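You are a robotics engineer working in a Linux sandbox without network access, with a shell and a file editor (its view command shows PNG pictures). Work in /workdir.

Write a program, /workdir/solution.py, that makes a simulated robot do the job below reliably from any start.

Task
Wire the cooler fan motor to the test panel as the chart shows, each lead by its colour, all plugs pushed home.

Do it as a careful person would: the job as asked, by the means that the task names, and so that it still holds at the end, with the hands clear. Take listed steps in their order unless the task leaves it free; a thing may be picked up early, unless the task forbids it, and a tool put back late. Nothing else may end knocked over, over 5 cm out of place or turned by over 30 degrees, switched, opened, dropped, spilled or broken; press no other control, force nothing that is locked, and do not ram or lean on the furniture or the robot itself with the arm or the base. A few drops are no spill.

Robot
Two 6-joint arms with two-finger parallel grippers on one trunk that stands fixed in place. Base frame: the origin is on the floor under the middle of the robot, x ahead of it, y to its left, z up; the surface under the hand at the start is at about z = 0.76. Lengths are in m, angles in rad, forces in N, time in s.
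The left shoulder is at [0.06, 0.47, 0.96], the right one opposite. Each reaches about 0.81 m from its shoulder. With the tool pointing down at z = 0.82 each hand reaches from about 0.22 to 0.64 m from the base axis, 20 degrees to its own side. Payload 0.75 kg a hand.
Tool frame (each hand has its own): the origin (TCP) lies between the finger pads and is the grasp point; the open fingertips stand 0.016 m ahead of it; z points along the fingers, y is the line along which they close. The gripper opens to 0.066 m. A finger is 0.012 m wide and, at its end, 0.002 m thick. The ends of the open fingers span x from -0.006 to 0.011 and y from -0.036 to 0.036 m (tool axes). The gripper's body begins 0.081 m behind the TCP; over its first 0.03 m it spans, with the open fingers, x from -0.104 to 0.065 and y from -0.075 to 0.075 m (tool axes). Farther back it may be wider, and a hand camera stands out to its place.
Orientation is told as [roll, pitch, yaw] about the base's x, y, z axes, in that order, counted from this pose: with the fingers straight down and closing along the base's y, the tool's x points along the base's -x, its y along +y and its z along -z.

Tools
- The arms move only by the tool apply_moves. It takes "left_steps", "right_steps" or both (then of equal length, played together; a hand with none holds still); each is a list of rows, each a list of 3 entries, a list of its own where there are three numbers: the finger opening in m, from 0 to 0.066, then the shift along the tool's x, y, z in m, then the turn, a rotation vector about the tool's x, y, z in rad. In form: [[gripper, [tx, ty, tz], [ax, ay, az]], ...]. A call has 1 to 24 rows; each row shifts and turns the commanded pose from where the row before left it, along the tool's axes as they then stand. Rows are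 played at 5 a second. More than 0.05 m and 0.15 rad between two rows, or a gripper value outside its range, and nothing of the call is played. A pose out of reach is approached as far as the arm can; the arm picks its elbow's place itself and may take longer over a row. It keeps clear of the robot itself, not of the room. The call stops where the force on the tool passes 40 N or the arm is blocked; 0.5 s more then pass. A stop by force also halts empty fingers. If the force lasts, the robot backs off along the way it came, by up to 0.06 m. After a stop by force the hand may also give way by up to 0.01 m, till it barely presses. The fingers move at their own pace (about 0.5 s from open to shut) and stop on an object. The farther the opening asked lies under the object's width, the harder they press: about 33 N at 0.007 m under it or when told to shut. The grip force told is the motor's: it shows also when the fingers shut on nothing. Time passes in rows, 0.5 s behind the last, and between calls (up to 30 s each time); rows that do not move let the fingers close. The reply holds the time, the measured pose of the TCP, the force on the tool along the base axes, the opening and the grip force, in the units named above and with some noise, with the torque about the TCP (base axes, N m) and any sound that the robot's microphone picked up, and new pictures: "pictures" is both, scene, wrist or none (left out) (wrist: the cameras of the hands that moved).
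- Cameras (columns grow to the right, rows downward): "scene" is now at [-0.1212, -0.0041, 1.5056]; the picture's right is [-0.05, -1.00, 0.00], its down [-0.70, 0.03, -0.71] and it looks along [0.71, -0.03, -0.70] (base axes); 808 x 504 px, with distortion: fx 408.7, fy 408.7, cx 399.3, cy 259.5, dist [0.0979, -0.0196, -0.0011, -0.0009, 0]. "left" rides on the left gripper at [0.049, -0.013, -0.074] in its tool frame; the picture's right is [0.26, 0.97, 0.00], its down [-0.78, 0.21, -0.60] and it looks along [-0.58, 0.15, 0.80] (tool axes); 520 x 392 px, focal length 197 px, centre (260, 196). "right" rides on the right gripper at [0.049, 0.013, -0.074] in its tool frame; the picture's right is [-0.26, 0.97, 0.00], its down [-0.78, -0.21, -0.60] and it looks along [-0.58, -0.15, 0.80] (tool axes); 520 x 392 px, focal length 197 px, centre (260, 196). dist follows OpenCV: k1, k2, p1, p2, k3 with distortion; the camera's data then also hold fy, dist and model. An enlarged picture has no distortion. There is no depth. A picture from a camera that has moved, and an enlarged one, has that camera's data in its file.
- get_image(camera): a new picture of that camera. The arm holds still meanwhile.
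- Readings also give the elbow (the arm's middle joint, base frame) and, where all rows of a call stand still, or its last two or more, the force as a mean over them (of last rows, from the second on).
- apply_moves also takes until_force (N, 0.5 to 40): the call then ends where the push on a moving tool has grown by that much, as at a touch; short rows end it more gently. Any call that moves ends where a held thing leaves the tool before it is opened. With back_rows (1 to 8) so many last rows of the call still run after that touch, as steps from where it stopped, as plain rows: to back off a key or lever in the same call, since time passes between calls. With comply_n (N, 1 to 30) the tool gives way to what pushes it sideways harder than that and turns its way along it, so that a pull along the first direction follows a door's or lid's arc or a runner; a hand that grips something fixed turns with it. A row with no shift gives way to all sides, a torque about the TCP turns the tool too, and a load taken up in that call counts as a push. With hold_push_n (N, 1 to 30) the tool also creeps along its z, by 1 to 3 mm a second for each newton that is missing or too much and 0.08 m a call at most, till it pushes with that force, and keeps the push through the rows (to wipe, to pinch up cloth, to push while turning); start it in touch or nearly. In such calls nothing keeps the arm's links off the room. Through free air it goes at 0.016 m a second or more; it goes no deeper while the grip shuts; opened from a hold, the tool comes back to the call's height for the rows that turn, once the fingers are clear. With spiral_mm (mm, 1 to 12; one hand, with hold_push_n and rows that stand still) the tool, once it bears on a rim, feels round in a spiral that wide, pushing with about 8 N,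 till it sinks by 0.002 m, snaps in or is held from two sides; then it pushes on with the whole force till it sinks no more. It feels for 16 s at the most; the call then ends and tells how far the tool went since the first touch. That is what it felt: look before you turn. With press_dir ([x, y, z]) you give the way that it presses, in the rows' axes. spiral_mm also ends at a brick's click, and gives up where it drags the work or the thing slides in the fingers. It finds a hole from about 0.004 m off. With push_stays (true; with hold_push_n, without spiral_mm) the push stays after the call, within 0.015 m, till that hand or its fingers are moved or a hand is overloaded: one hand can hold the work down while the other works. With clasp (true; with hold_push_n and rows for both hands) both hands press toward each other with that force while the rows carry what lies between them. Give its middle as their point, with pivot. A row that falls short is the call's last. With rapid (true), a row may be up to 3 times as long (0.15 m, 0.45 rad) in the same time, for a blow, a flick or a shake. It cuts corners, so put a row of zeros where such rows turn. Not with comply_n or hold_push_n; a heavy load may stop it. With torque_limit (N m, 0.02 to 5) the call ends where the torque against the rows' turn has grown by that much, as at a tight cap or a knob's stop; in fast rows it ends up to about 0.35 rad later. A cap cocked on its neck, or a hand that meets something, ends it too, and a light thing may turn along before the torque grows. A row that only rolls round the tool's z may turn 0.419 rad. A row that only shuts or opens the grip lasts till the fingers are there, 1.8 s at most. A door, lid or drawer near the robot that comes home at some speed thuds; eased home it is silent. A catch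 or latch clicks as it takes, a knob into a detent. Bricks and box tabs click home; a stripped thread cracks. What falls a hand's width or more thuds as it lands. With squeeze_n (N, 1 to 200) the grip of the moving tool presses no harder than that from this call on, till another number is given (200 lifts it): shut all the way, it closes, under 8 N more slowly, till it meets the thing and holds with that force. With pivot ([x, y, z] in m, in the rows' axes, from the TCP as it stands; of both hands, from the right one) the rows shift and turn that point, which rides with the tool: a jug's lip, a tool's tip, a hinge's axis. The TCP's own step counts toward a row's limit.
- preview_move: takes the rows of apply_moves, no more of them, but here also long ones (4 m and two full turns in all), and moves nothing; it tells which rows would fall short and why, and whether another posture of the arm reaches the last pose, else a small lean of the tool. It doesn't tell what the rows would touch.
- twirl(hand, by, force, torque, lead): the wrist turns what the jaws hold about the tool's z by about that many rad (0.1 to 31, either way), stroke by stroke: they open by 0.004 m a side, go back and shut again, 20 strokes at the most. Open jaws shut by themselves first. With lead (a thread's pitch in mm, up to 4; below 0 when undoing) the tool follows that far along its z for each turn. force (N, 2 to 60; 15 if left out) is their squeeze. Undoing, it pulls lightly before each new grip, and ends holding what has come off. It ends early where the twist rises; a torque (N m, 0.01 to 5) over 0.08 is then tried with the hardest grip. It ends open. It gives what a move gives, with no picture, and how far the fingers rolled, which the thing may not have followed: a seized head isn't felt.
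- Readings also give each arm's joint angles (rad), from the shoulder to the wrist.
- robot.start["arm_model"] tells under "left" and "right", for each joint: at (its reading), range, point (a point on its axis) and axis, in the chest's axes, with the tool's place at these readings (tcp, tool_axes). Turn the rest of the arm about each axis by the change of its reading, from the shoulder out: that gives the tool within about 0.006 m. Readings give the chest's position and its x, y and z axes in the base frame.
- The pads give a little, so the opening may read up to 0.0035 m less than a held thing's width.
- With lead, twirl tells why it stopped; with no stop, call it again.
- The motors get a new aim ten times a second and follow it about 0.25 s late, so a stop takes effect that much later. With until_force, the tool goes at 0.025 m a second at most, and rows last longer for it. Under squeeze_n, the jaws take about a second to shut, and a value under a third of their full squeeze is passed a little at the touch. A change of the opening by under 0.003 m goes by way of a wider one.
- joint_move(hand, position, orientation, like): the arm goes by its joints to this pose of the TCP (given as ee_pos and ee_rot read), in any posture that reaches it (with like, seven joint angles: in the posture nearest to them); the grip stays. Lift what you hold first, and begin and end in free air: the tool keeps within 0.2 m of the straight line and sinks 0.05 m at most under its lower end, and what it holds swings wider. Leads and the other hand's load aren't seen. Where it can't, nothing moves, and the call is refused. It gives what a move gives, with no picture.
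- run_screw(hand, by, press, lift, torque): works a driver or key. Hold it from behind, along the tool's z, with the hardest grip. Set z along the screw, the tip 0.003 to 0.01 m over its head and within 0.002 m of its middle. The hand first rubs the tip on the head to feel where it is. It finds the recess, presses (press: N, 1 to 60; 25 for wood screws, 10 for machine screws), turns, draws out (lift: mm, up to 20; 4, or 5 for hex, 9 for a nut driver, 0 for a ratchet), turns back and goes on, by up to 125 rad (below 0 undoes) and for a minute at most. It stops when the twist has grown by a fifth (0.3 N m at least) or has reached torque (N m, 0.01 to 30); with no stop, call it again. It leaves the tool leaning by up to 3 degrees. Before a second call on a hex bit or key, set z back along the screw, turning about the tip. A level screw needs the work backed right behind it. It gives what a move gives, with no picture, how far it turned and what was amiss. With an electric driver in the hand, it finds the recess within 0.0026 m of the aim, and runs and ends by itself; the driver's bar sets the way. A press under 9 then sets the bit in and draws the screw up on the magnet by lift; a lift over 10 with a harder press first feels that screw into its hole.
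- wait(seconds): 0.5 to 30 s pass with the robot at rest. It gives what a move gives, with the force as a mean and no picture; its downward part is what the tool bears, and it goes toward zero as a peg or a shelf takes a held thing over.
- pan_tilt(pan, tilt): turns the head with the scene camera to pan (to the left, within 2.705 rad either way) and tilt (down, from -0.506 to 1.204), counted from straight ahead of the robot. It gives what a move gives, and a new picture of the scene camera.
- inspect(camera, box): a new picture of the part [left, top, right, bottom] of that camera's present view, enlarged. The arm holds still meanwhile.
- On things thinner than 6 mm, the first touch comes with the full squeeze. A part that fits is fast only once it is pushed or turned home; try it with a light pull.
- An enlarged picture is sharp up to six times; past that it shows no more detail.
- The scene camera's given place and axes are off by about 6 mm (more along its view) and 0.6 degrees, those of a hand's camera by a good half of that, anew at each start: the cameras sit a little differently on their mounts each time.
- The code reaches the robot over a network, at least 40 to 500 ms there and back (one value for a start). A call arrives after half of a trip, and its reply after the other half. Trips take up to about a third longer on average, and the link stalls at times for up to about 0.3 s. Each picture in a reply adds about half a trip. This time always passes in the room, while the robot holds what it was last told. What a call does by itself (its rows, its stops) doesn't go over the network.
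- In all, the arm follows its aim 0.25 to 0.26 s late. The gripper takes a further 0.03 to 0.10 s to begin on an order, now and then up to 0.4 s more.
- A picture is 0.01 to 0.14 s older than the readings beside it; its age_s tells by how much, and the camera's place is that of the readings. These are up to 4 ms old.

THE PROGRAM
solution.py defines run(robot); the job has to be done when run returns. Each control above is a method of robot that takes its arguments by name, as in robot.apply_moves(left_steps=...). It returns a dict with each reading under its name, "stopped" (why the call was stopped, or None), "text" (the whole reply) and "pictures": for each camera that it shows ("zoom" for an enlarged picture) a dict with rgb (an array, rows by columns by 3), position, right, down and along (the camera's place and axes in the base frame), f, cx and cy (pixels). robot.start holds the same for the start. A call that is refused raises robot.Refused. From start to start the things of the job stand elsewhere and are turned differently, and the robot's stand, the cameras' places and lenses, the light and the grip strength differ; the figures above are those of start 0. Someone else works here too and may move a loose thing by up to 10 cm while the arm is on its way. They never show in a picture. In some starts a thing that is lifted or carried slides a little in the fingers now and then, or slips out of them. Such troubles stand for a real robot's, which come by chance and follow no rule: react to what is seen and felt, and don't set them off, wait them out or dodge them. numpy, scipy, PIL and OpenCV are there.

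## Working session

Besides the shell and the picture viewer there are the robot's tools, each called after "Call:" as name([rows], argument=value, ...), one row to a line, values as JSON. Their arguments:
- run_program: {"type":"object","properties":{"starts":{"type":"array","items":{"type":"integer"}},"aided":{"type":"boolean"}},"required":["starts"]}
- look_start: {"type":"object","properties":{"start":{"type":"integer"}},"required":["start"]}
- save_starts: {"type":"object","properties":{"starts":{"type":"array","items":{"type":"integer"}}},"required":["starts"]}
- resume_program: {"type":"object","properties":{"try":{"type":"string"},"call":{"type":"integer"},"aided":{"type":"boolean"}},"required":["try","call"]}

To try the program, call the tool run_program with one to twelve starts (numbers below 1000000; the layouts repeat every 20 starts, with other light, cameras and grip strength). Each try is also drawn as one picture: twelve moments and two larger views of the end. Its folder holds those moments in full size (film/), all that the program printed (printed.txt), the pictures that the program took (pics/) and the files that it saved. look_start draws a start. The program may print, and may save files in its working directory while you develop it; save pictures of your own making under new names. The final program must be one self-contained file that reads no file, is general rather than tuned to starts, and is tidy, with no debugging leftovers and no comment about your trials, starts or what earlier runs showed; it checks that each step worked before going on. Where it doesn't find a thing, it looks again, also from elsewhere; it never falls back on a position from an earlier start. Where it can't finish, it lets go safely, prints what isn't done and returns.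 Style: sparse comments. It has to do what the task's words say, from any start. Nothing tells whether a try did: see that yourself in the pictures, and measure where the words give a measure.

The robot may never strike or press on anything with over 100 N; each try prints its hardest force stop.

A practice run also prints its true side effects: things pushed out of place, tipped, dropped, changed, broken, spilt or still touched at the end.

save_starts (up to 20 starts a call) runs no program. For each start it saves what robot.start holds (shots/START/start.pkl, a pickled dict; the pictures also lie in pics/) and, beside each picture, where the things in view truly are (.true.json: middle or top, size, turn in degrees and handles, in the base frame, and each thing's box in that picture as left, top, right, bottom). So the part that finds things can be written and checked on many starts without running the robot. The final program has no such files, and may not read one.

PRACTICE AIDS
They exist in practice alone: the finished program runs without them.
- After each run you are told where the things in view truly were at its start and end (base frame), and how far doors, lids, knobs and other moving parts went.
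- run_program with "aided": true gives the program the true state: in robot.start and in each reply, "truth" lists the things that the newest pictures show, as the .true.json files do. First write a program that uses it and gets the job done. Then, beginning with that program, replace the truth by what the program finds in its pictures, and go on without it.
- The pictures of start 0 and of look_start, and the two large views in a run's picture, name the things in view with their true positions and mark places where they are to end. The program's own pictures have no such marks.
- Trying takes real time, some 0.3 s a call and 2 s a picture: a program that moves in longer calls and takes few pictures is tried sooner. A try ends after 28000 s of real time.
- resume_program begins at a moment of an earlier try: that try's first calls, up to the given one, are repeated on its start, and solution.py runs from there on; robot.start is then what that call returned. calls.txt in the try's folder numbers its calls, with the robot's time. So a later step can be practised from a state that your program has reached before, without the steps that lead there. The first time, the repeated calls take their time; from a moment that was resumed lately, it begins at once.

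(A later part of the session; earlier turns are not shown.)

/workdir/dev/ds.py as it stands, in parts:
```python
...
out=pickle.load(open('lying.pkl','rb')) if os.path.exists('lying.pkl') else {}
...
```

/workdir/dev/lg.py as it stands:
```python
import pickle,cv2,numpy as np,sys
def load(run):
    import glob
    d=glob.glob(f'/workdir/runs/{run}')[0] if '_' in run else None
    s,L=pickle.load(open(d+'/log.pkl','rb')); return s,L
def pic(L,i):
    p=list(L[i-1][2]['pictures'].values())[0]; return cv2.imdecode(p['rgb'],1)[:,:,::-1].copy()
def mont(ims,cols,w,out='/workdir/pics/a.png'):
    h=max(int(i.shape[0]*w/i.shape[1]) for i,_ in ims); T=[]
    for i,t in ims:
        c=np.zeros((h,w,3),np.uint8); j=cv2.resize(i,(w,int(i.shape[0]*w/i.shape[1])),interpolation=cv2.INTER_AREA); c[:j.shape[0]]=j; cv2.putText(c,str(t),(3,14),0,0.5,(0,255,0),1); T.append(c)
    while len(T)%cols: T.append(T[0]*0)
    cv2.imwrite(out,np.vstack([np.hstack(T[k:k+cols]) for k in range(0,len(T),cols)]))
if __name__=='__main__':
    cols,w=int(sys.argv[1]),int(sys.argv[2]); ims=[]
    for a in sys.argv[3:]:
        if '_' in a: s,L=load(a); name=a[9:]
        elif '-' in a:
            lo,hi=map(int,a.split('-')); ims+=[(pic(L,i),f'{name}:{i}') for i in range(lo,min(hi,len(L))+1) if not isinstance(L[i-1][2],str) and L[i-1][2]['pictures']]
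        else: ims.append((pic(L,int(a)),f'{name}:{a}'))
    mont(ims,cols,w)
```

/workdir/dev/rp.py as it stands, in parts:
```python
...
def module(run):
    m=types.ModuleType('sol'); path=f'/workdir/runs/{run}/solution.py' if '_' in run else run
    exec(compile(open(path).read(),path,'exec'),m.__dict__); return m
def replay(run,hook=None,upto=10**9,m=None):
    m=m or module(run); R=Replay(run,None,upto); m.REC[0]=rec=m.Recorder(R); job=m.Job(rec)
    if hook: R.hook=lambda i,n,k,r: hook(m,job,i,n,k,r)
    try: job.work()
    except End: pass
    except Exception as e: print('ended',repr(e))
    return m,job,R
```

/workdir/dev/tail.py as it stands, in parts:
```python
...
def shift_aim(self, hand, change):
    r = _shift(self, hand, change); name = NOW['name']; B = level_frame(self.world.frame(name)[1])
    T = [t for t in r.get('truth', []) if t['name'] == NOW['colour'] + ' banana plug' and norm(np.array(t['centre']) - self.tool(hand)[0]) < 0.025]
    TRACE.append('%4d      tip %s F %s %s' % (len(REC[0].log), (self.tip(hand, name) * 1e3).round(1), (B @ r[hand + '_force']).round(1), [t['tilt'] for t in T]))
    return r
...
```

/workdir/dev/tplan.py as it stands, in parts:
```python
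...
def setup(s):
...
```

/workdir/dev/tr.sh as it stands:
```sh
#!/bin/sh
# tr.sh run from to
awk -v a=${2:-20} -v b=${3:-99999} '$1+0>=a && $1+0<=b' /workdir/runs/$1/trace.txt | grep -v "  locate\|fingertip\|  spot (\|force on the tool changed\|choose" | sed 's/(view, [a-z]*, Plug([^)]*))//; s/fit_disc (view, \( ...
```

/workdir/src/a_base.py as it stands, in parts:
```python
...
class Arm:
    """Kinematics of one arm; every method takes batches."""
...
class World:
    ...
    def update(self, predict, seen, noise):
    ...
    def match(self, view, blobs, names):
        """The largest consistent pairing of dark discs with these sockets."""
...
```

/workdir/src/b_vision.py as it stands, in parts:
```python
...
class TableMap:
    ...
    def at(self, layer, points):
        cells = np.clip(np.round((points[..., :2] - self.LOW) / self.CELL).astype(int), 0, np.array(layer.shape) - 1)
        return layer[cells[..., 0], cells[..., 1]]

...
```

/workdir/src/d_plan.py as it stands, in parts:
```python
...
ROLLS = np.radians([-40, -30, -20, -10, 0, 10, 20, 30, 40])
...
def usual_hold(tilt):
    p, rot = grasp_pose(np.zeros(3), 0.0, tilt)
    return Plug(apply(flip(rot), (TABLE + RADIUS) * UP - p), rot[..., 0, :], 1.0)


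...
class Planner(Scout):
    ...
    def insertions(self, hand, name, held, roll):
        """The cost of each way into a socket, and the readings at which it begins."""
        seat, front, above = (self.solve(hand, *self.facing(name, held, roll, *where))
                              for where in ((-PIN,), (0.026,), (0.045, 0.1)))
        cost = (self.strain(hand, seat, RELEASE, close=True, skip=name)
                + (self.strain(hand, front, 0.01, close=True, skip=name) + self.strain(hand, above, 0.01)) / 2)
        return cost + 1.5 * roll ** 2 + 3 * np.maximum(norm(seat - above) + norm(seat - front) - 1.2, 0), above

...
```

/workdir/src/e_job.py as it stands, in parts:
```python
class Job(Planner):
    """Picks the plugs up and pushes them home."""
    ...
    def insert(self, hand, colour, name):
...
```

View /workdir/pics/a.png

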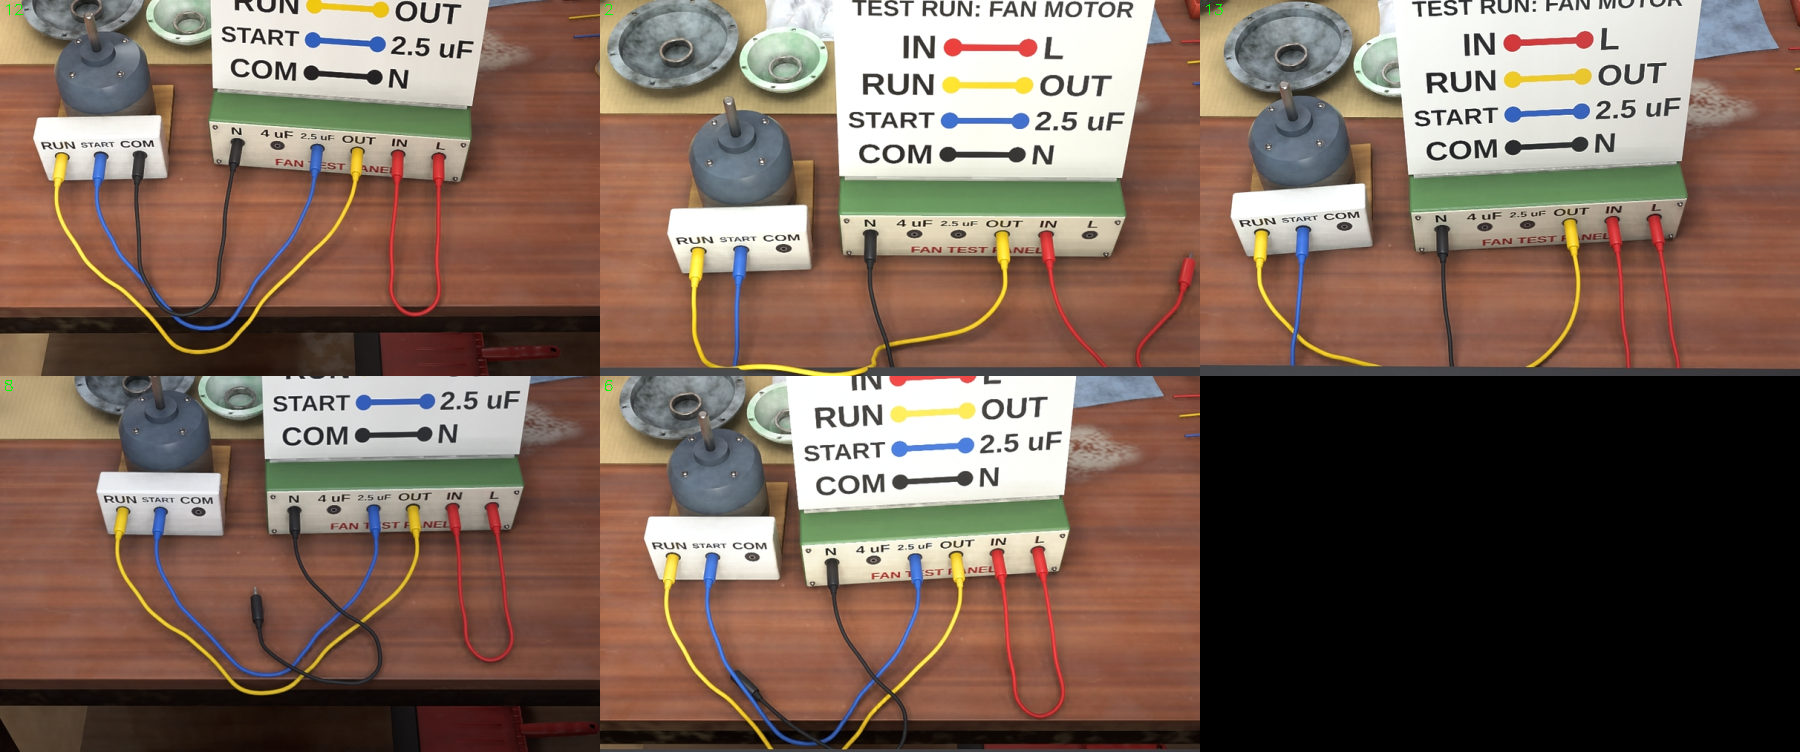

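```bash
cd /workdir; cat dev/pu.py; python3 dev/pu.py 014 | cut -c1-330; grep -n "cannot be brought" -B12 runs/014_start2/trace.txt | grep -v "tip \[" | cut -c1-200 | head -50
```

```text
import sys,re,glob
# compact view of pushes: pu.py run [all]
for f in sorted(glob.glob('/workdir/runs/%s*/trace.txt'%sys.argv[1])):
    buf=[];pre=[]
    for l in open(f):
        m=re.search(r'tip \[(.*?)\] F \[(.*?)\] \[(.*?)\]',l)
        if m: buf.append(([float(x) for x in m[1].split()],[float(x) for x in m[2].split()],m[3]))
        elif 'fit_disc' in l: pre.append(l.strip()[-7:-3])
        elif '  push (' in l:
            ok='True' in l
            if not ok or len(sys.argv)>2:
                print(f.split('/')[3][9:],' '.join(l.split()),'share',pre[-2:])
                k=[b for b in buf[:-1]]; k=k if len(k)<11 else k[:1]+k[2:-6:2]+k[-6:]
                print('    '+' | '.join('%.0f %.1f %.1f:%.0f %.0f %.0f'%(*b[0],*b[1]) for b in k),buf[0][2],buf[-1][2])
            buf=[]
2 110 push (left, OUT, -0.1745, 0.0003) -> False share ['0.80', '0.52']
    -6 -0.1 1.8:-2 7 4 | -4 1.0 0.0:-4 12 2 | -2 0.6 0.3:-3 9 1 | 1 1.0 -0.8:-4 13 3 | 1 -2.7 -1.2:-5 14 2 | 1 -1.9 -2.7:1 -9 1 | 1 0.3 -6.6:-1 -10 -3 91 90
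2 127 push (left, OUT, -0.1745, 0.0008) -> False share ['0.50', '0.67']
    -7 0.5 0.7:-4 12 2 | -4 0.7 0.2:-5 13 2 | -1 0.2 0.7:-4 13 2 | 0 -1.6 0.5:-5 14 2 | 0 -1.7 0.0:-0 -5 1 | 0 -1.8 -0.5:-2 1 1 | 1 -0.8 -1.1:-3 -9 2 | 1 -0.7 -1.2:-1 -13 1 | 0 0.6 -3.2:-0 -16 -1 | 0 0.9 -3.1:-2 -12 -3 91 91
6 174 push (left, 2.5 uF, 0.0000, 0.0003) -> False share ['0.57', '0.45']
    -5 -0.2 1.3:-4 12 1 | -2 0.7 -0.0:-4 13 2 | -0 -1.6 0.5:-5 13 2 | 0 -1.6 0.3:-3 11 1 | 1 -0.9 -0.6:-1 -6 2 | 1 -0.7 -1.3:-2 -6 3 | 1 -0.6 -1.3:-1 -11 0 | 1 -0.6 -1.2:-3 -2 0 | 1 -0.5 -1.2:0 -12 -0 90 91
8 94 push (left, OUT, -0.5236, 0.0003) -> False share ['0.47', '0.42']
    -5 -0.1 -0.4:-7 14 2 | -3 -0.8 -0.1:-6 13 2 | -0 0.6 -0.2:-6 10 2 | 1 -0.5 0.8:-7 14 3 | 1 -0.8 0.0:-11 20 6 | 2 -1.1 -0.3:-10 12 5 | 1 -1.0 -0.5:-7 2 3 | 1 -1.5 -1.0:-2 -5 5 | 1 -1.5 -1.8:2 -13 2 | 1 -0.6 -2.1:4 -15 -1 91 92
8 110 push (left, OUT, -0.5236, 0.0008) -> False share ['0.42', '0.47']
    -5 1.1 0.5:-6 13 3 | -2 -0.9 2.0:-7 14 2 | 1 -0.5 1.0:-5 9 2 | 1 -0.8 0.6:-10 17 3 | 1 -1.0 0.5:-7 10 4 | 1 -1.1 0.5:-9 7 3 | 1 -1.0 0.5:-6 4 4 | 2 -1.2 0.3:-10 10 4 | 1 -1.1 0.3:-4 -1 4 91 90
8 123 push (left, OUT, -0.5236, -0.0010) -> False share ['0.37', '0.40']
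    -4 0.5 0.9:-4 7 2 | -2 1.0 -2.2:-6 12 2 | -0 -1.3 -1.2:-8 15 2 | -0 -2.1 -1.5:-7 13 3 | -0 -2.2 -1.6:-3 0 0 | 0 -0.5 -6.6:3 -13 -1 90 90
8 325 push (left, COM, 0.0000, 0.0003) -> False share ['0.57', '0.55']
    -6 0.0 0.5:-6 6 2 | 0 0.1 0.1:-6 6 1 | 3 -0.3 0.7:-7 6 1 | 4 -0.6 0.3:-12 6 3 | 4 -0.9 0.1:-21 8 4 | 4 -1.0 0.1:-21 7 5 | 4 -1.0 -0.0:-20 2 6 | 4 -1.2 -0.1:-24 3 7 | 6 -2.4 0.8:-27 5 3 | 7 -2.8 1.5:-28 6 3 | 10 -4.3 2.7:-28 5 3 80 76
8 349 push (left, COM, 0.0000, 0.0008) -> False share ['0.25', '0.30']
    -6 -1.9 0.5:-5 4 2 | -1 -0.5 1.3:-6 6 2 | 5 -1.5 0.8:-8 7 1 | 7 -1.8 0.1:-8 8 1 | 8 -2.2 -0.3:-14 7 3 | 8 -2.3 -0.2:-15 3 4 | 8 -2.4 -0.2:-22 5 1 | 8 -2.6 -0.3:-18 -2 4 | 8 -2.7 -0.3:-26 5 3 | 9 -3.4 -0.2:-23 -0 4 | 10 -3.6 -0.3:-22 -4 4 | 12 -2.2 0.2:1 0 -1 78 75
55-  66 > look ()
56-  70   locate ((view, view, view)) -> True
57-  70   TRUTH bla(387,-303,6|90) bla(426,-284,6|90) blu(411,299,6|90) blu(453,310,6|90) red(247,-231,6|90) red(290,-240,6|90) yel(256,-6,9|73) yel(297,183,42|91)
58-  70   loose_plugs (yellow, (view, view, view)) -> (Plug([260.6  -3.7 765.8],[ 0.15 -0.99 -0.  ],0.96))
59-  70   choose (yellow, (Plug([260.6  -3.7 765.8],[ 0.15 -0.99 -0.  ],0.96))) -> Plan(1.0 left t26 s0 Plug([260.6  -3.7 765.8],[ 0.15 -0.99 -0.  ],0.96) OUT)
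60-  70 > pick (yellow, Plan(1.0 left t26 s0 Plug([260.6  -3.7 765.8],[ 0.15 -0.99 -0.  ],0.96) OUT))
61-  72   spot (left, yellow, Plug([260.6  -3.7 765.8],[ 0.15 -0.99 -0.  ],0.96), 0.0250) -> Plug([259.8  -3.5 765.9],[ 0.33 -0.94 -0.  ],0.81)
62-  74   spot (left, yellow, Plug([259.8  -3.5 765.9],[ 0.33 -0.94 -0.  ],0.81), 0.0120) -> Plug([260.1  -2.9 765.9],[ 0.29 -0.96 -0.  ],0.78)
63-  75   ! stopped in row 4 (left hand): the force on the tool changed by as much as was asked; the commanded pose now li None 
64-  75   touch_down (left, [0.2585 0.0023 0.7792], R) -> -0.0017
65-  78   held_plug (view, yellow, Plug([ 1.   0.  14.4],[-0.9   0.    0.44],1.00)) -> Plug([-2.3  0.6 10.2],[-0.74  0.02  0.67],0.88)
66-  78 > insert (left, yellow, OUT)
67:  78   approach SETBACK the plug cannot be brought to OUT as it is held
68:  78   insert SETBACK the plug cannot be brought to OUT as it is held
--
284- 304 > look ()
285- 308   locate ((view, view, view)) -> True
286- 308   TRUTH bla(182,11,-216|3) bla(316,22,42|90) blu(166,130,-302|2) blu(299,143,42|90) red(302,-208,9|73) red(316,-146,42|90) yel(297,183,42|90) yel(316,-104,42|91)
287- 308   loose_plugs (red, (view, view, view)) -> (Plug([ 303.1 -209.3  765.8],[ 1.    0.09 -0.  ],0.88))
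288- 308   choose (red, (Plug([ 303.1 -209.3  765.8],[ 1.    0.09 -0.  ],0.88))) -> Plan(1.0 right t26 s0 Plug([ 303.1 -209.3  765.8],[ 1.    0.09 -0.  ],0.88) L)
289- 308 > pick (red, Plan(1.0 right t26 s0 Plug([ 303.1 -209.3  765.8],[ 1.    0.09 -0.  ],0.88) L))
290- 310   spot (right, red, Plug([ 303.1 -209.3  765.8],[ 1.    0.09 -0.  ],0.88), 0.0250) -> Plug([ 302.5 -208.4  765.9],[ 1.    0.02 -0.  ],0.84)
291- 312   spot (right, red, Plug([ 302.5 -208.4  765.9],[ 1.    0.02 -0.  ],0.84), 0.0120) -> Plug([ 302.2 -209.   765.9],[ 1.    0.04 -0.  ],0.73)
292- 313   ! stopped in row 5 (right hand): the force on the tool changed by as much as was asked; the commanded pose now l None 
293- 313   touch_down (right, [ 0.2968 -0.2092  0.7792], R) -> -0.0019
294- 316   held_plug (view, red, Plug([ 1.   0.  14.4],[-0.9   0.    0.44],1.00)) -> Plug([-1.2  0.6  9.3],[-0.73 -0.01  0.69],0.95)
295- 316 > insert (right, red, L)
296: 316   approach SETBACK the plug cannot be brought to L as it is held
297: 316   insert SETBACK the plug cannot be brought to L as it is held
--
302- 320 > look ()
303- 324   locate ((view, view, view)) -> True
304- 324   TRUTH bla(182,11,-216|3) bla(316,22,42|90) blu(166,130,-302|2) blu(299,143,42|91) red(306,-286,7|83) red(316,-146,42|90) yel(297,183,42|90) yel(316,-104,42|91)
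305- 324   loose_plugs (red, (view, view, view)) -> (Plug([ 306.6 -284.3  765.8],[ 0.8  -0.6  -0.01],0.95))
306- 324   choose (red, (Plug([ 306.6 -284.3  765.8],[ 0.8  -0.6  -0.01],0.95))) -> Plan(0.5 right t26 s12 Plug([ 306.6 -284.3  765.8],[ 0.8  -0.6  -0.01],0.95) L)
307- 324 > pick (red, Plan(0.5 right t26 s12 Plug([ 306.6 -284.3  765.8],[ 0.8  -0.6  -0.01],0.95) L))
308- 326   spot (right, red, Plug([ 306.6 -284.3  765.8],[ 0.8  -0.6  -0.01],0.95), 0.0250) -> Plug([ 306.8 -284.7  765.8],[ 0.8  -0.61 -0.01],0.97)
309- 328   spot (right, red, Plug([ 306.8 -284.7  765.8],[ 0.8  -0.61 -0.01],0.97), 0.0120) -> Plug([ 307.3 -285.   765.9],[ 0.8  -0.61 -0.01],0.88)
310- 329   ! stopped in row 4 (right hand): the force on the tool changed by as much as was asked; the commanded pose now l None 
311- 329   touch_down (right, [ 0.3024 -0.2827  0.7792], R) -> -0.0019
312- 332   held_plug (view, red, Plug([ 1.   0.  14.4],[-0.9   0.    0.44],1.00)) -> Plug([-0.8  0.3 11.3],[-0.83  0.    0.56],0.88)
313- 332 > insert (right, red, L)
314: 332   approach SETBACK the plug cannot be brought to L as it is held
315: 332   insert SETBACK the plug cannot be brought to L as it is held
--
320- 336 > look ()
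321- 340   locate ((view, view, view)) -> True
322- 340   TRUTH bla(182,11,-216|3) bla(316,22,42|90) blu(166,130,-302|2) blu(299,143,42|91) red(306,-239,8|78) red(316,-146,42|90) yel(297,183,42|90) yel(316,-104,42|91)
323- 340   loose_plugs (red, (view, view, view)) -> (Plug([ 306.3 -238.3  765.8],[ 0.96 -0.29 -0.  ],0.91))
324- 340   choose (red, (Plug([ 306.3 -238.3  765.8],[ 0.96 -0.29 -0.  ],0.91))) -> Plan(0.4 right t26 s0 Plug([ 306.3 -238.3  765.8],[ 0.96 -0.29 -0.  ],0.91) L)
```

```bash
cd /workdir; cat > dev/ext.py <<'E'
import sys,re,glob; sys.path.insert(0,'dev'); sys.path.insert(0,'.')
from lg import *; import solution as S
rows=[]
for d in sorted(glob.glob('runs/%s_*'%sys.argv[1])):
    st,L=load(d[5:]); arms={h:S.Arm(st,h) for h in S.HANDS}
    for l in open(d+'/trace.txt'):
        m=re.match(r'\s*(\d+)\s+push \((\w+), ([^,]+), ([^,]+), ([^)]+)\) -> (\w+)',l)
        if m:
            r=L[int(m[1])-1][2]; q=np.array(r[m[2]+'_joint angles'])[S.Arm.JOINTS]; a=arms[m[2]]
            rows.append((q[2]-a.at[2]+a.slopes[0]-a.slopes[1],m[2][0],m[3],m[6][0],d[14:]))
print(' '.join('%.2f%s:%s:%s'%r[:4] for r in sorted(rows)))
E
python3 dev/ext.py '01[34]'; dev/tr.sh 014_start8 296 316; python3 dev/lg.py 3 520 014_start8 300-314
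```

```text
0.54l:OUT:T 0.59l:OUT:T 0.60l:OUT:F 0.61r:N:T 0.61l:2.5 uF:T 0.64l:OUT:F 0.65l:2.5 uF:F 0.65l:OUT:F 0.67l:OUT:F 0.67l:2.5 uF:T 0.68l:OUT:F 0.68r:COM:T 0.69l:OUT:T 0.69l:OUT:F 0.72l:OUT:F 0.73l:OUT:T 0.74l:2.5 uF:T 0.75l:2.5 uF:T 0.76l:OUT:F 0.76r:N:T 0.77l:OUT:T 0.78l:OUT:F 0.78r:N:T 0.78l:2.5 uF:T 0.79l:OUT:T 0.79l:OUT:F 0.80l:OUT:F 0.86l:2.5 uF:T 0.88r:N:T 0.89l:2.5 uF:F 0.96l:OUT:T 0.97l:2.5 uF:T 0.97l:OUT:T 1.08r:N:T 1.17l:N:F 1.18l:N:F 1.19l:N:F 1.21r:OUT:T 1.26r:IN:T 1.26l:N:F 1.31l:COM:F 1.33l:COM:F 1.36l:N:T 1.36l:COM:T 1.38l:N:F 1.41r:IN:T 1.44r:L:T 1.49r:IN:T 1.53l:START:T 1.54r:IN:T 1.56r:IN:T 1.59r:L:T 1.60l:RUN:T 1.62l:COM:T 1.63l:START:T 1.67r:L:T 1.67r:L:T 1.68l:RUN:T 1.68r:IN:T 1.68r:IN:T 1.69r:L:T 1.70l:START:T 1.70l:START:F 1.77l:RUN:T 1.77l:START:T 1.78l:START:T 1.82l:START:T 1.85l:RUN:T 1.85r:L:T 1.85l:RUN:T 1.85r:L:T 1.86r:IN:T 1.87r:IN:T 1.93l:RUN:T 2.05l:RUN:T 2.16l:RUN:T
 299 touch_down (left, [0.3198 0.161 0.7792], R) -> -0.0014
 302 held_plug -> Plug([-0.8 0.7 12.4],[-0.9 0.01 0.44],0.91)
 302 > insert (left, black, COM)
 302 approach (left, COM) -> (0.0000, [0.9762 0.3084 1.7283 -0.4661 0.8868 1.1833])
 304 sight (view, 1) -> {COM,4 uF}
 306 held_plug -> Plug([-1.8 -0.1 12.7],[-0.96 -0.01 0.28],0.53)
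 306 disc [0.4567 0.1095 0.802 ] 0.0070) -> ([0.4567 0.1095 0.8021], 0.5750)
 308 held_plug -> Plug([-1.9 -0.4 13.5],[-0.96 -0.03 0.29],0.59)
 308 disc [0.4568 0.1095 0.802 ] 0.0040) -> ([0.4568 0.1095 0.8024], 0.5500)
 310 tip [-5.6 0. 0.5] F [-6.1 5.8 1.8] [80]
 311 tip [-2.6 0.8 1.2] F [-7.2 6.7 1.2] [80]
 312 tip [0.3 0.1 0.1] F [-6.3 6.2 1.4] [80]
 313 tip [1.8 -0.7 -0.3] F [-6.2 5.4 1.3] [80]
 314 tip [3.2 -0.3 0.7] F [-6.6 6. 1.2] [80]
 315 tip [3.4 -0.5 0.4] F [-10.4 7.4 2. ] [80]
 316 tip [3.5 -0.6 0.3] F [-12.4 6.1 3.4] [80]
```

View /workdir/pics/a.png

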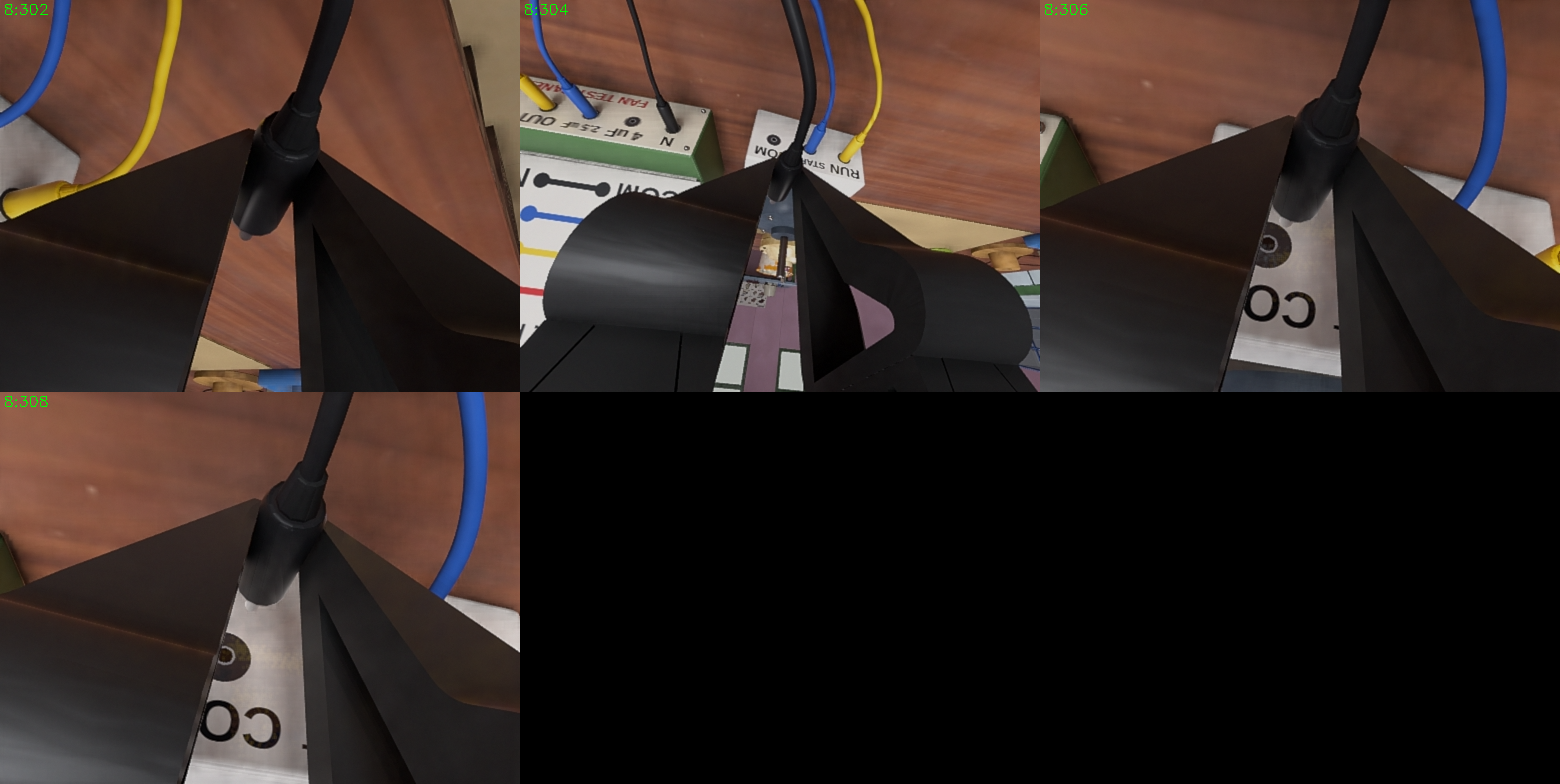

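```bash
cd /workdir; ls dev shots; cat dev/lay2.py | head -30; cat dev/rp.py
```

```text
dev:
a1.py
a10.py
a11.py
a2.py
a3.py
a4.py
a5.py
a6.py
a7.py
a8.py
a9.py
b1.py
b2.py
build.sh
cal.pkl
ds.py
e1.py
e2.py
e3.py
e4.py
e5.py
e6.py
e7.py
e8.py
ed.py
exp1.py
exp2.py
ext.py
fake.py
h1.py
held.pkl
kin.py
lay.py
lay2.py
lg.py
lib0.py
lying.pkl
mont.py
p1.py
pk.sh
prev.npy
pu.py
rp.py
t1.py
t2.py
t3.py
t4.py
t5.py
t6.py
t7.py
t8.py
t9.py
tail.py
tk.py
tk2.py
tp1.py
tp2.py
tp3.py
tplan.py
tr.sh
tv1.py
vis0.py

shots:
0
1
10
11
12
13
14
15
16
17
18
19
2
3
4
5
6
7
8
9
import json,numpy as np,glob,cv2
ims=[]
for s in range(20):
    T={}
    for f in glob.glob(f'shots/{s}/pics/*true.json'):
        for t in json.load(open(f))['things']:
            T[(t['name'],tuple(t['centre']))]=t
    W,H=390,210; im=np.full((H,W,3),235,np.uint8)
    def P(p): return (int(W/2-p[1]*320),int(H-(p[0]-0.08)*320))
    cv2.line(im,P((0.21,.6)),P((0.21,-.6)),(180,180,180),1)
    for k,t in T.items():
        n=t['name']; col={'yel':(0,190,220),'blu':(220,80,0),'red':(0,0,220),'bla':(0,0,0)}.get(n[:3],(0,140,0))
        if 'plug' in n: cv2.circle(im,P(t['centre']),3,col,-1)
        elif 'corners' in t: cv2.polylines(im,[np.array([P(c) for c in t['corners']])],True,col,1)
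        elif 'size' in t:
            a=np.radians(t['yaw']); u=np.array([np.cos(a),np.sin(a)]); v=np.array([-u[1],u[0]]); c=np.array(t['centre'][:2])
            cv2.polylines(im,[np.array([P(c+i*u*t['size'][0]/2+j*v*t['size'][1]/2) for i,j in ((1,1),(1,-1),(-1,-1),(-1,1))])],True,col,1)
    cv2.putText(im,str(s),(3,14),0,.5,(0,0,0),1); cv2.rectangle(im,(0,0),(W-1,H-1),(0,0,0),1); ims.append(im)
cv2.imwrite('pics/a.png',np.vstack([np.hstack(ims[i:i+4]) for i in range(0,20,4)]))
import sys; sys.path.insert(0,'/workdir/dev')
from lg import *
import glob, types
class End(BaseException): pass
class Replay:
    class Refused(Exception): pass
    def __init__(s,run,hook=None,upto=10**9):
        s.start,s.L=load(run); s.i=0; s.hook=hook; s.upto=upto
    def __getattr__(s,name):
        def call(**k):
            if s.i>=min(len(s.L),s.upto): raise End
            n,kk,r=s.L[s.i]; s.i+=1
            if n!=name: print('replay diverged at',s.i,n,name); raise End
            if isinstance(r,str): raise s.Refused(r)
            r=dict(r,pictures={c:dict(p,rgb=cv2.imdecode(p['rgb'],1)) for c,p in r.get('pictures',{}).items()})
            if s.hook: s.hook(s.i,n,kk,r)
            return r
        return call
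def module(run):
    m=types.ModuleType('sol'); path=f'/workdir/runs/{run}/solution.py' if '_' in run else run
    exec(compile(open(path).read(),path,'exec'),m.__dict__); return m
def replay(run,hook=None,upto=10**9,m=None):
    m=m or module(run); R=Replay(run,None,upto); m.REC[0]=rec=m.Recorder(R); job=m.Job(rec)
    if hook: R.hook=lambda i,n,k,r: hook(m,job,i,n,k,r)
    try: job.work()
    except End: pass
    except Exception as e: print('ended',repr(e))
    return m,job,R
```

```bash
cd /workdir; cat dev/fake.py | head -60; cat dev/tplan.py | head -30; python3 dev/lay2.py
```

```text
"""Kinematic stand-in with perfect perception, to shake out errors in the motion logic."""
import sys,pickle,time,json,glob; import numpy as np
exec(open('solution.py').read())
class Fake:
    replay=True
    class Refused(Exception): pass
    def __init__(s,n):
        s.start=pickle.load(open(f'shots/{n}/start.pkl','rb')); s.arms={h:Arm(s.start,h) for h in HANDS}
        s.q={h:s.arms[h].at.copy() for h in HANDS}; s.w={h:0.066 for h in HANDS}; s.t=0; s.path=[]
    def reply(s,stopped=None,**k):
        r=dict(stopped=stopped,text='',pictures={},**k)
        for h in HANDS:
            p,R=s.arms[h].pose(s.q[h]); r[h+'_ee_pos']=p; r[h+'_ee_rot']=Rotation.from_matrix(R@DOWNWARD).as_euler('xyz'); r[h+'_joint angles']=np.insert(s.q[h],2,0); r[h+'_gripper_width']=s.w[h]
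        return r
    def apply_moves(s,**k):
        for h in HANDS:
            rows=k.get(h+'_steps',[]); assert len(rows)<=24
            for g,t,a in rows:
                assert norm(np.array(t))<=0.05 and norm(np.array(a))<=0.15
                p,R=s.arms[h].pose(s.q[h]); p=p+R@t; R=R@spin(a); s.q[h]=s.arms[h].nearest(p,R,s.q[h]); s.w[h]=max(g,0.0101); s.t+=0.2; s.path.append((h,s.q[h],s.w[h]))
                if 'until_force' in k and p[2]<0.779: return s.reply('touch')
        s.t+=0.8
        return s.reply(heard='snap' if 'hold_push_n' in k else None)
n=int(sys.argv[1]); F=Fake(n); TT={}
for f in glob.glob(f'shots/{n}/pics/*true.json'):
    for t in json.load(open(f))['things']: TT[(t['name'],tuple(t['centre']))]=t
PL={c:[] for c in CHART}; POSE={}
for (nm,c),t in TT.items():
    for u,nn,dep in(('panel','fan test panel',0.0625),('motor','cooler fan motor',0.065)):
        if nm==nn: yaw=np.radians(t['yaw']+90); POSE[u]=[*(np.array(c)-dep*heading(yaw))[:2],yaw]
    if 'banana' in nm:
        col=nm.split()[0]; ax=heading(np.radians(t['yaw']+(-90 if col in('yellow','blue') else 90))); PL[col].append(Plug(np.array(c)-0.002*ax,ax,1))
class T(TableMap):
    def __init__(s,job):
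        xs, ys = (np.arange(a, b, s.CELL) for a, b in zip(s.LOW, s.HIGH)); s.grid = np.stack(np.meshgrid(xs, ys, TABLE + 0.002, indexing='ij'), -1)[:, :, 0]
        s.bare=(s.grid[...,0]>max(0.21,POSE['panel'][0]-0.17)); s.leads={'red':~np.ones_like(s.bare)}
    def may_be_filled(s,p): return np.zeros(p.shape[:-1],bool)
def look(s):
    for h in HANDS: s.park(h)
    for u in POSE: s.world.reset(u,POSE[u])
    s.located=True; s.table=T(s); J[0]=s
J=[None]
Job.look=look; Job.glance=lambda s,h:None; Job.sight=lambda s,v,l:{k:0 for k in OWNER}; fingertip=lambda v,s:(0,0,0); World.settle=lambda s,v:v
Job.loose_plugs=lambda s,c,v:list(PL[c])
def spot(s,h,c,p,r):
    PL[c]=[x for x in PL[c] if x is not p]; return p
Job.spot=spot; Job.examine=lambda s,h,c:None
def aim(s,hand,colour,name,roll,gap,reach): s.line(hand,*s.facing(name,s.held[hand],roll,gap)); return True
Job.aim=aim
_d=Job.dangle; _h=Job.hang; LAST=[0]
def dangle(s,h,p,l): LAST[0]=p; _d(s,h,p,l); TRACE.append('      q %s'%s.joints(h))
def hang(s,c,plan,plugs): _h(s,c,plan,plugs); PL[c]=[Plug(flat(LAST[0],0.7657),unit(flat(LAST[0]-s.mouth(plan.socket))),1)]
Job.dangle=dangle; Job.hang=hang; Rig.FRICTION=Rig.FRICTION*0.01
t=time.time(); run(F)
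if len(sys.argv)>2: print('\n'.join(x for x in TRACE if any(k in x for k in('choose','dangle',' q ','approach','SETB'))))
j=J[0]; j.seated=set(); C=np.array([(j.clearance(h,q,w,close=True),j.leeway(h,q,w),j.arms[h].slack(q),abs(q[4])) for h,q,w in F.path])
print(n,'sim %.0f s cpu %.0f'%(F.t,time.time()-t),'calls',len(REC[0].log),'min clear,leeway,slack,q5',C.min(0),C.argmin(0),len(C))
import sys,pickle,time,json,glob; import numpy as np
exec(''.join(open('src/'+f).read() for f in ('a_base.py','b_vision.py','c_motion.py','d_plan.py')))
np.set_printoptions(precision=3,suppress=True,linewidth=170)
class T:
    def may_be_filled(s,p): return np.zeros(p.shape[:-1],bool)
    leads={}
def setup(s):
    class R: start=pickle.load(open(f'shots/{s}/start.pkl','rb'))
    P=Planner(R); P.table=T(); P.located=True; TT={}
    for f in glob.glob(f'shots/{s}/pics/*true.json'):
        for t in json.load(open(f))['things']: TT[(t['name'],tuple(t['centre']))]=t
    plugs={c:[] for c in CHART}
    for (n,c),t in TT.items():
        for u,nn,dep in(('panel','fan test panel',0.0625),('motor','cooler fan motor',0.065)):
            if n==nn: yaw=np.radians(t['yaw']+90); P.world.reset(u,[*(np.array(c)-dep*heading(yaw))[:2],yaw])
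        if 'banana' in n:
            col=n.split()[0]; ax=heading(np.radians(t['yaw']+(-90 if col in('yellow','blue') else 90)))
            plugs[col].append(Plug(np.array(c)-0.002*ax,ax,1))
    return P,plugs
if __name__=='__main__':
  for s in map(int,sys.argv[1:]):
    P,plugs=setup(s); out=[]; t=time.time()
    for c in ('yellow','blue'):
        f=lambda p:'%s%s %.1f t%d s%d'%(p.hand[0].upper(),'+' if p.branch>0 else '-',p.cost,np.degrees(p.tilt)+.5,np.degrees(p.skew))
        pl,stay=P.choose(c,plugs[c]); other=[x for x in plugs[c] if x is not pl.plug][0] if stay else None; o='%s: %s>%s'%(c[:3],f(pl),pl.socket); P.seated.add(pl.socket or CHART[c][0])
        if other is not None: p2,_=P.choose(c,[other]); o+=' , %s>%s'%(f(p2),p2.socket)
        else: o+=' HANG'
        P.seated|=set(CHART[c]); out.append(o)
    print(s,' | '.join(out),'%.0fs'%(time.time()-t),flush=True)
```

View /workdir/pics/a.png

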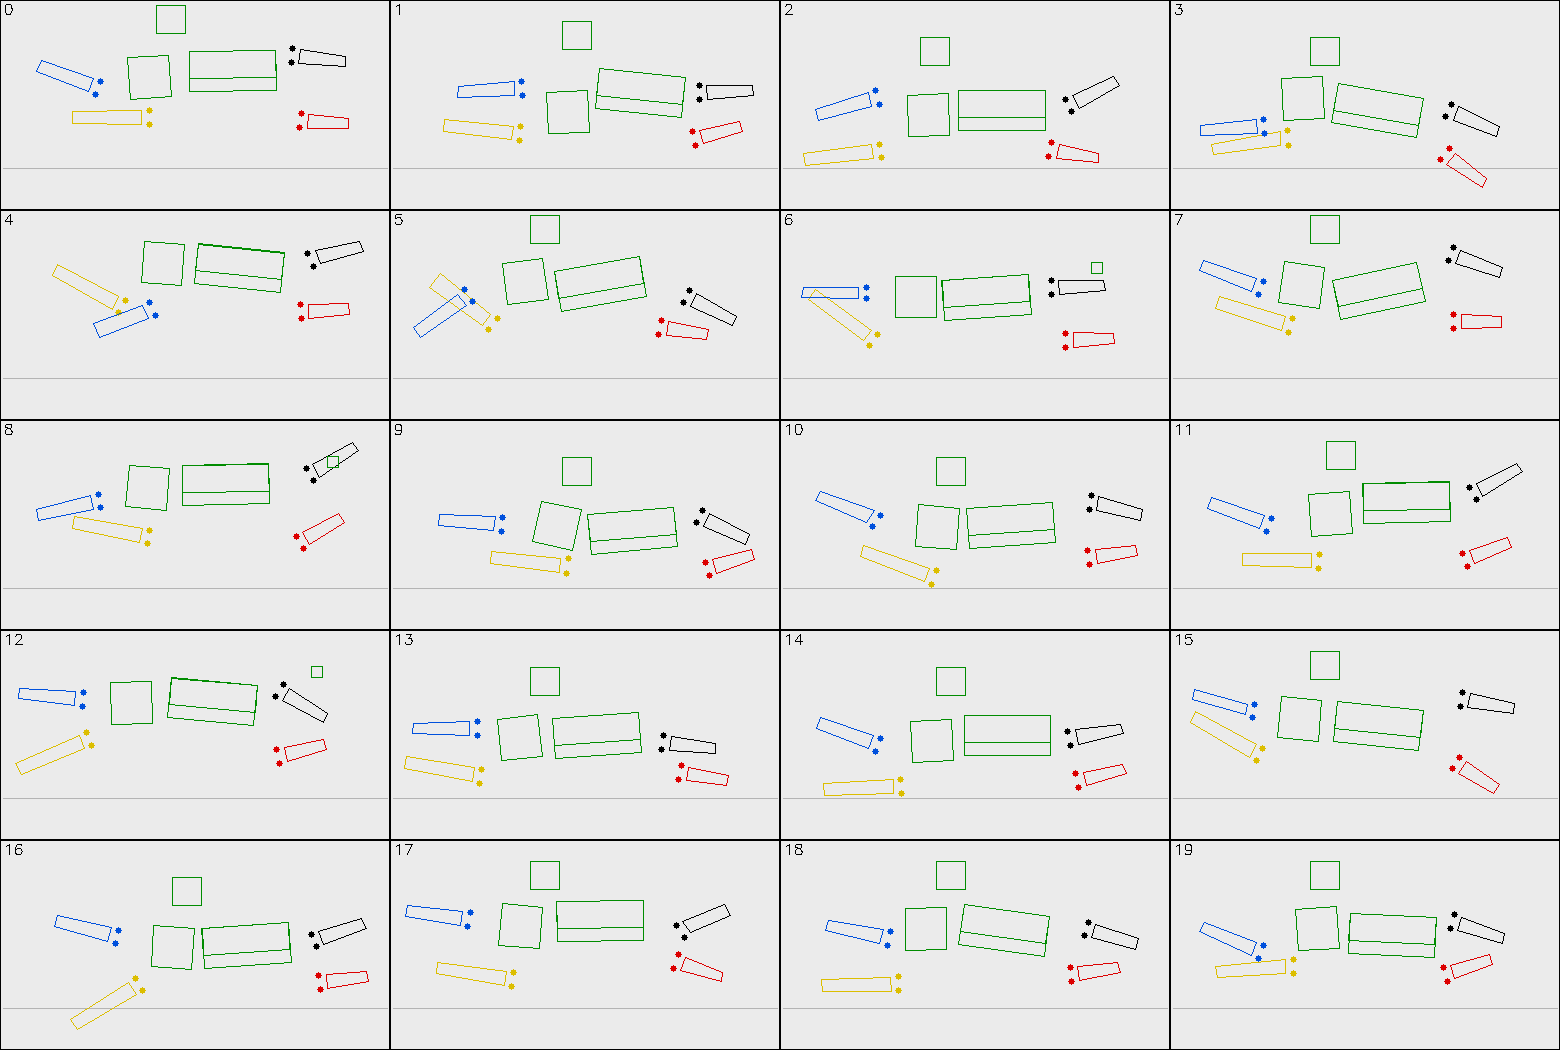

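```bash
cd /workdir; cat > dev/f1.py <<'E'
import sys; sys.argv=sys.argv[:1]; __name__='x'
exec(open('dev/tplan.py').read())
T_=np.radians([5,10,15,20,25,30,35,40,45])
for s in (2,9,16,1,7):
    P,_=setup(s); print(s,'motor',P.world.x[P.world.part['motor']],'panel',P.world.x[P.world.part['panel']])
    for h,n in (('left','RUN'),('right','OUT'),('right','2.5 uF'),('right','N'),('left','COM'),('right','L')):
        o=[]
        for t in T_:
            c,_=P.insertions(h,n,usual_hold(t+0*ROLLS),ROLLS); o.append('%4.1f(%+2d)'%(c.min(),np.degrees(ROLLS[c.argmin()])/10))
        print('   %s %-6s'%(h[0],n),' '.join(o))
E
python3 dev/f1.py
```

```text
2 motor [0.311 0.144 0.035] panel [ 0.329 -0.084  0.   ]
   l RUN     0.7(-2)  0.1(-1)  0.0(+0)  0.0(+0)  0.4(-1)  1.2(-1)  inf(-4)  inf(-4)  inf(-4)
   r OUT     inf(-4)  inf(-4)  inf(-4)  2.3(+0)  0.1(+0)  0.5(+1)  inf(-4)  inf(-4)  inf(-4)
   r 2.5 uF  inf(-4)  inf(-4)  inf(-4)  2.3(+0)  0.1(+0)  0.5(+1)  inf(-4)  inf(-4)  inf(-4)
   r N       inf(-4)  inf(-4)  inf(-4)  2.3(+0)  0.1(+0)  0.5(+1)  inf(-4)  inf(-4)  inf(-4)
   l COM     2.0(+1)  0.7(+0)  0.0(+0)  0.0(+0)  0.3(-1)  1.1(-1)  inf(-4)  inf(-4)  inf(-4)
   r L       1.5(+4)  2.2(+4)  3.5(+4)  2.3(+0)  0.1(+0)  0.5(+1)  inf(-4)  inf(-4)  inf(-4)
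9 motor [ 0.342  0.102 -0.209] panel [ 0.328 -0.153  0.087]
   l RUN     0.5(-2)  0.1(-1)  0.0(+0)  0.0(+0)  0.0(+0)  0.0(+0)  0.1(+0)  0.6(-1)  1.4(-1)
   r OUT     inf(-4)  inf(-4)  inf(-4)  2.4(+0)  0.1(+0)  0.5(+1)  inf(-4)  inf(-4)  inf(-4)
   r 2.5 uF  inf(-4)  inf(-4)  inf(-4)  2.4(+0)  0.2(+0)  0.6(+1)  inf(-4)  inf(-4)  inf(-4)
   r N       inf(-4)  2.8(-2)  1.9(-2)  1.4(-2)  0.3(+0)  0.9(+1)  inf(-4)  inf(-4)  inf(-4)
   l COM     1.1(+1)  0.3(+1)  0.0(+0)  0.0(+0)  0.0(+0)  0.2(-1)  0.9(-1)  inf(-4)  inf(-4)
   r L       1.1(+4)  1.0(+4)  1.6(+4)  2.3(+4)  0.1(+0)  0.2(+0)  1.2(+0)  inf(-4)  inf(-4)
16 motor [ 0.335  0.074 -0.07 ] panel [ 0.345 -0.165  0.07 ]
   l RUN     0.5(-2)  0.1(-1)  0.0(+0)  0.0(+0)  0.0(+0)  0.2(-1)  0.9(-1)  inf(-4)  inf(-4)
   r OUT     inf(-4)  inf(-4)  inf(-4)  2.4(+0)  0.1(+0)  0.0(+0)  0.3(+1)  1.2(+1)  inf(-4)
   r 2.5 uF  inf(-4)  inf(-4)  inf(-4)  2.4(+0)  0.1(+0)  0.1(+0)  0.5(+1) 15.4(+2)  inf(-4)
   r N       inf(-4)  inf(-4)  2.3(-2)  0.9(-2)  0.1(+0)  0.2(+1)  0.9(+1)  inf(-4)  inf(-4)
   l COM     2.0(+1)  0.7(+0)  0.0(+0)  0.0(+0)  0.0(+0)  0.4(-1)  1.3(-1)  inf(-4)  inf(-4)
   r L       1.1(+4)  0.8(+4)  1.3(+4)  1.9(+4)  0.1(+0)  0.0(+0)  0.3(-1)  1.0(-1) 14.9(+2)
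1 motor [0.32  0.051 0.035] panel [ 0.384 -0.166 -0.105]
   l RUN     0.5(-2)  0.1(-1)  0.0(+0)  0.0(+0)  0.2(-1)  0.9(-1)  inf(-4)  inf(-4)  inf(-4)
   r OUT     inf(-4)  inf(-4)  inf(-4)  2.3(+0)  0.1(+0)  0.0(+0)  0.0(+0)  0.0(+0)  0.0(+0)
   r 2.5 uF  inf(-4)  inf(-4)  inf(-4)  2.3(+0)  0.1(+0)  0.0(+0)  0.0(+0)  0.0(+0)  0.0(+0)
   r N       inf(-4)  inf(-4)  inf(-4)  2.6(+0)  0.2(+1)  0.1(+1)  0.2(+2)  0.2(+2)  0.2(+2)
   l COM     0.7(+2)  0.1(+1)  0.0(+0)  0.0(+0)  0.2(+0)  0.8(-1)  inf(-4)  inf(-4)  inf(-4)
   r L       1.1(+4)  1.3(+4)  2.1(+4)  2.3(+0)  0.1(+0)  0.0(+0)  0.0(+0)  0.0(+0)  0.0(+0)
7 motor [ 0.438  0.207 -0.14 ] panel [ 0.423 -0.056  0.209]
   l RUN     0.5(-2)  0.1(-1)  0.0(+0)  0.0(+0)  0.0(+0)  0.0(+1)  0.0(+1)  0.0(+1)  0.0(+1)
   r OUT     inf(-4)  inf(-4)  inf(-4)  2.3(+0)  0.1(+0)  0.0(+0)  0.0(+0)  0.0(+0)  0.0(+0)
   r 2.5 uF  inf(-4)  inf(-4)  inf(-4)  2.3(+0)  0.1(+0)  0.0(+0)  0.0(+0)  0.0(+0)  0.0(+0)
   r N       inf(-4)  inf(-4)  inf(-4)  2.3(+0)  0.1(+0)  0.0(+0)  0.0(+0)  0.0(+0)  0.0(+0)
   l COM     1.4(+1)  0.1(+1)  0.0(+0)  0.0(+0)  0.0(+0)  0.0(+0)  0.0(+0)  0.0(+0)  0.0(+0)
   r L       1.1(+4)  0.8(+4)  0.7(+4)  0.6(+2)  0.1(+0)  0.0(+0)  0.0(+0)  0.0(+0)  0.0(+0)
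```

```bash
cd /workdir; cat dev/ds.py | head -30; cat > dev/ds2.py <<'E'
import sys; sys.path.insert(0,'/workdir/dev')
from rp import *
import numpy as np
run=sys.argv[1]; m=module(run); out=[]; last={}
def hook(m,job,i,n,k,r): last.update(i=i,r=r)
def pack(v): return dict(v.__dict__,image=v.image.astype(np.uint8),masks={})
_z=m.Job.zoom
def zoom(s,*a): last['v']=v=_z(s,*a); return v
m.Job.zoom=zoom
_s=m.Job.spot
def spot(s,hand,colour,plug,reach):
    res=None
    try: res=_s(s,hand,colour,plug,reach); return res
    finally: out.append(('spot',run,last['i'],colour,pack(last['v']),tuple(plug),res and tuple(res),[t for t in last['r'].get('truth',[]) if t['name']==colour+' banana plug']))
m.Job.spot=spot
_h=m.held_plug
def held(v,colour,guess):
    res=_h(v,colour,guess); out.append(('held',run,last['i'],colour,pack(v),tuple(guess),tuple(res),[t for t in last['r'].get('truth',[]) if t['name']==colour+' banana plug'])); return res
m.held_plug=held
replay(run,hook,m=m)
pickle.dump(out,open(f'/workdir/dev/ds_{run}.pkl','wb')); print(run,len(out))
E
printf '%s\n' 014_start12 014_start2 014_start13 014_start8 014_start6 | xargs -P2 -n1 python3 dev/ds2.py 2>&1 | grep -v "^no \|^the " | tail
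```

```text
# collects lying_plugs calls of runs into dev/lying.pkl
import sys,pickle,os; from rp import *
out=pickle.load(open('lying.pkl','rb')) if os.path.exists('lying.pkl') else {}
for run in sys.argv[1:]:
    m=module(run); f=m.lying_plugs; rows=[]; truth=[None]
    def g(view,colour,low,high):
        r=f(view,colour,low,high)
        if view.hand and colour=='black' or r and colour=='black':
            d=dict(view.__dict__,masks={},image=cv2.imencode('.png',view.image.astype(np.uint8))[1]); rows.append((len(m.REC[0].log),d,colour,low,high,[tuple(p) for p in r]))
        return r
    m.lying_plugs=g
    replay(run,m=m); out[run]=rows; print(run,len(rows))
pickle.dump(out,open('lying.pkl','wb'))
COM is not where it was seen
014_start12 43
014_start2 41
014_start13 30
COM is not where it was seen
COM is not where it was seen
014_start8 56
014_start6 41
```

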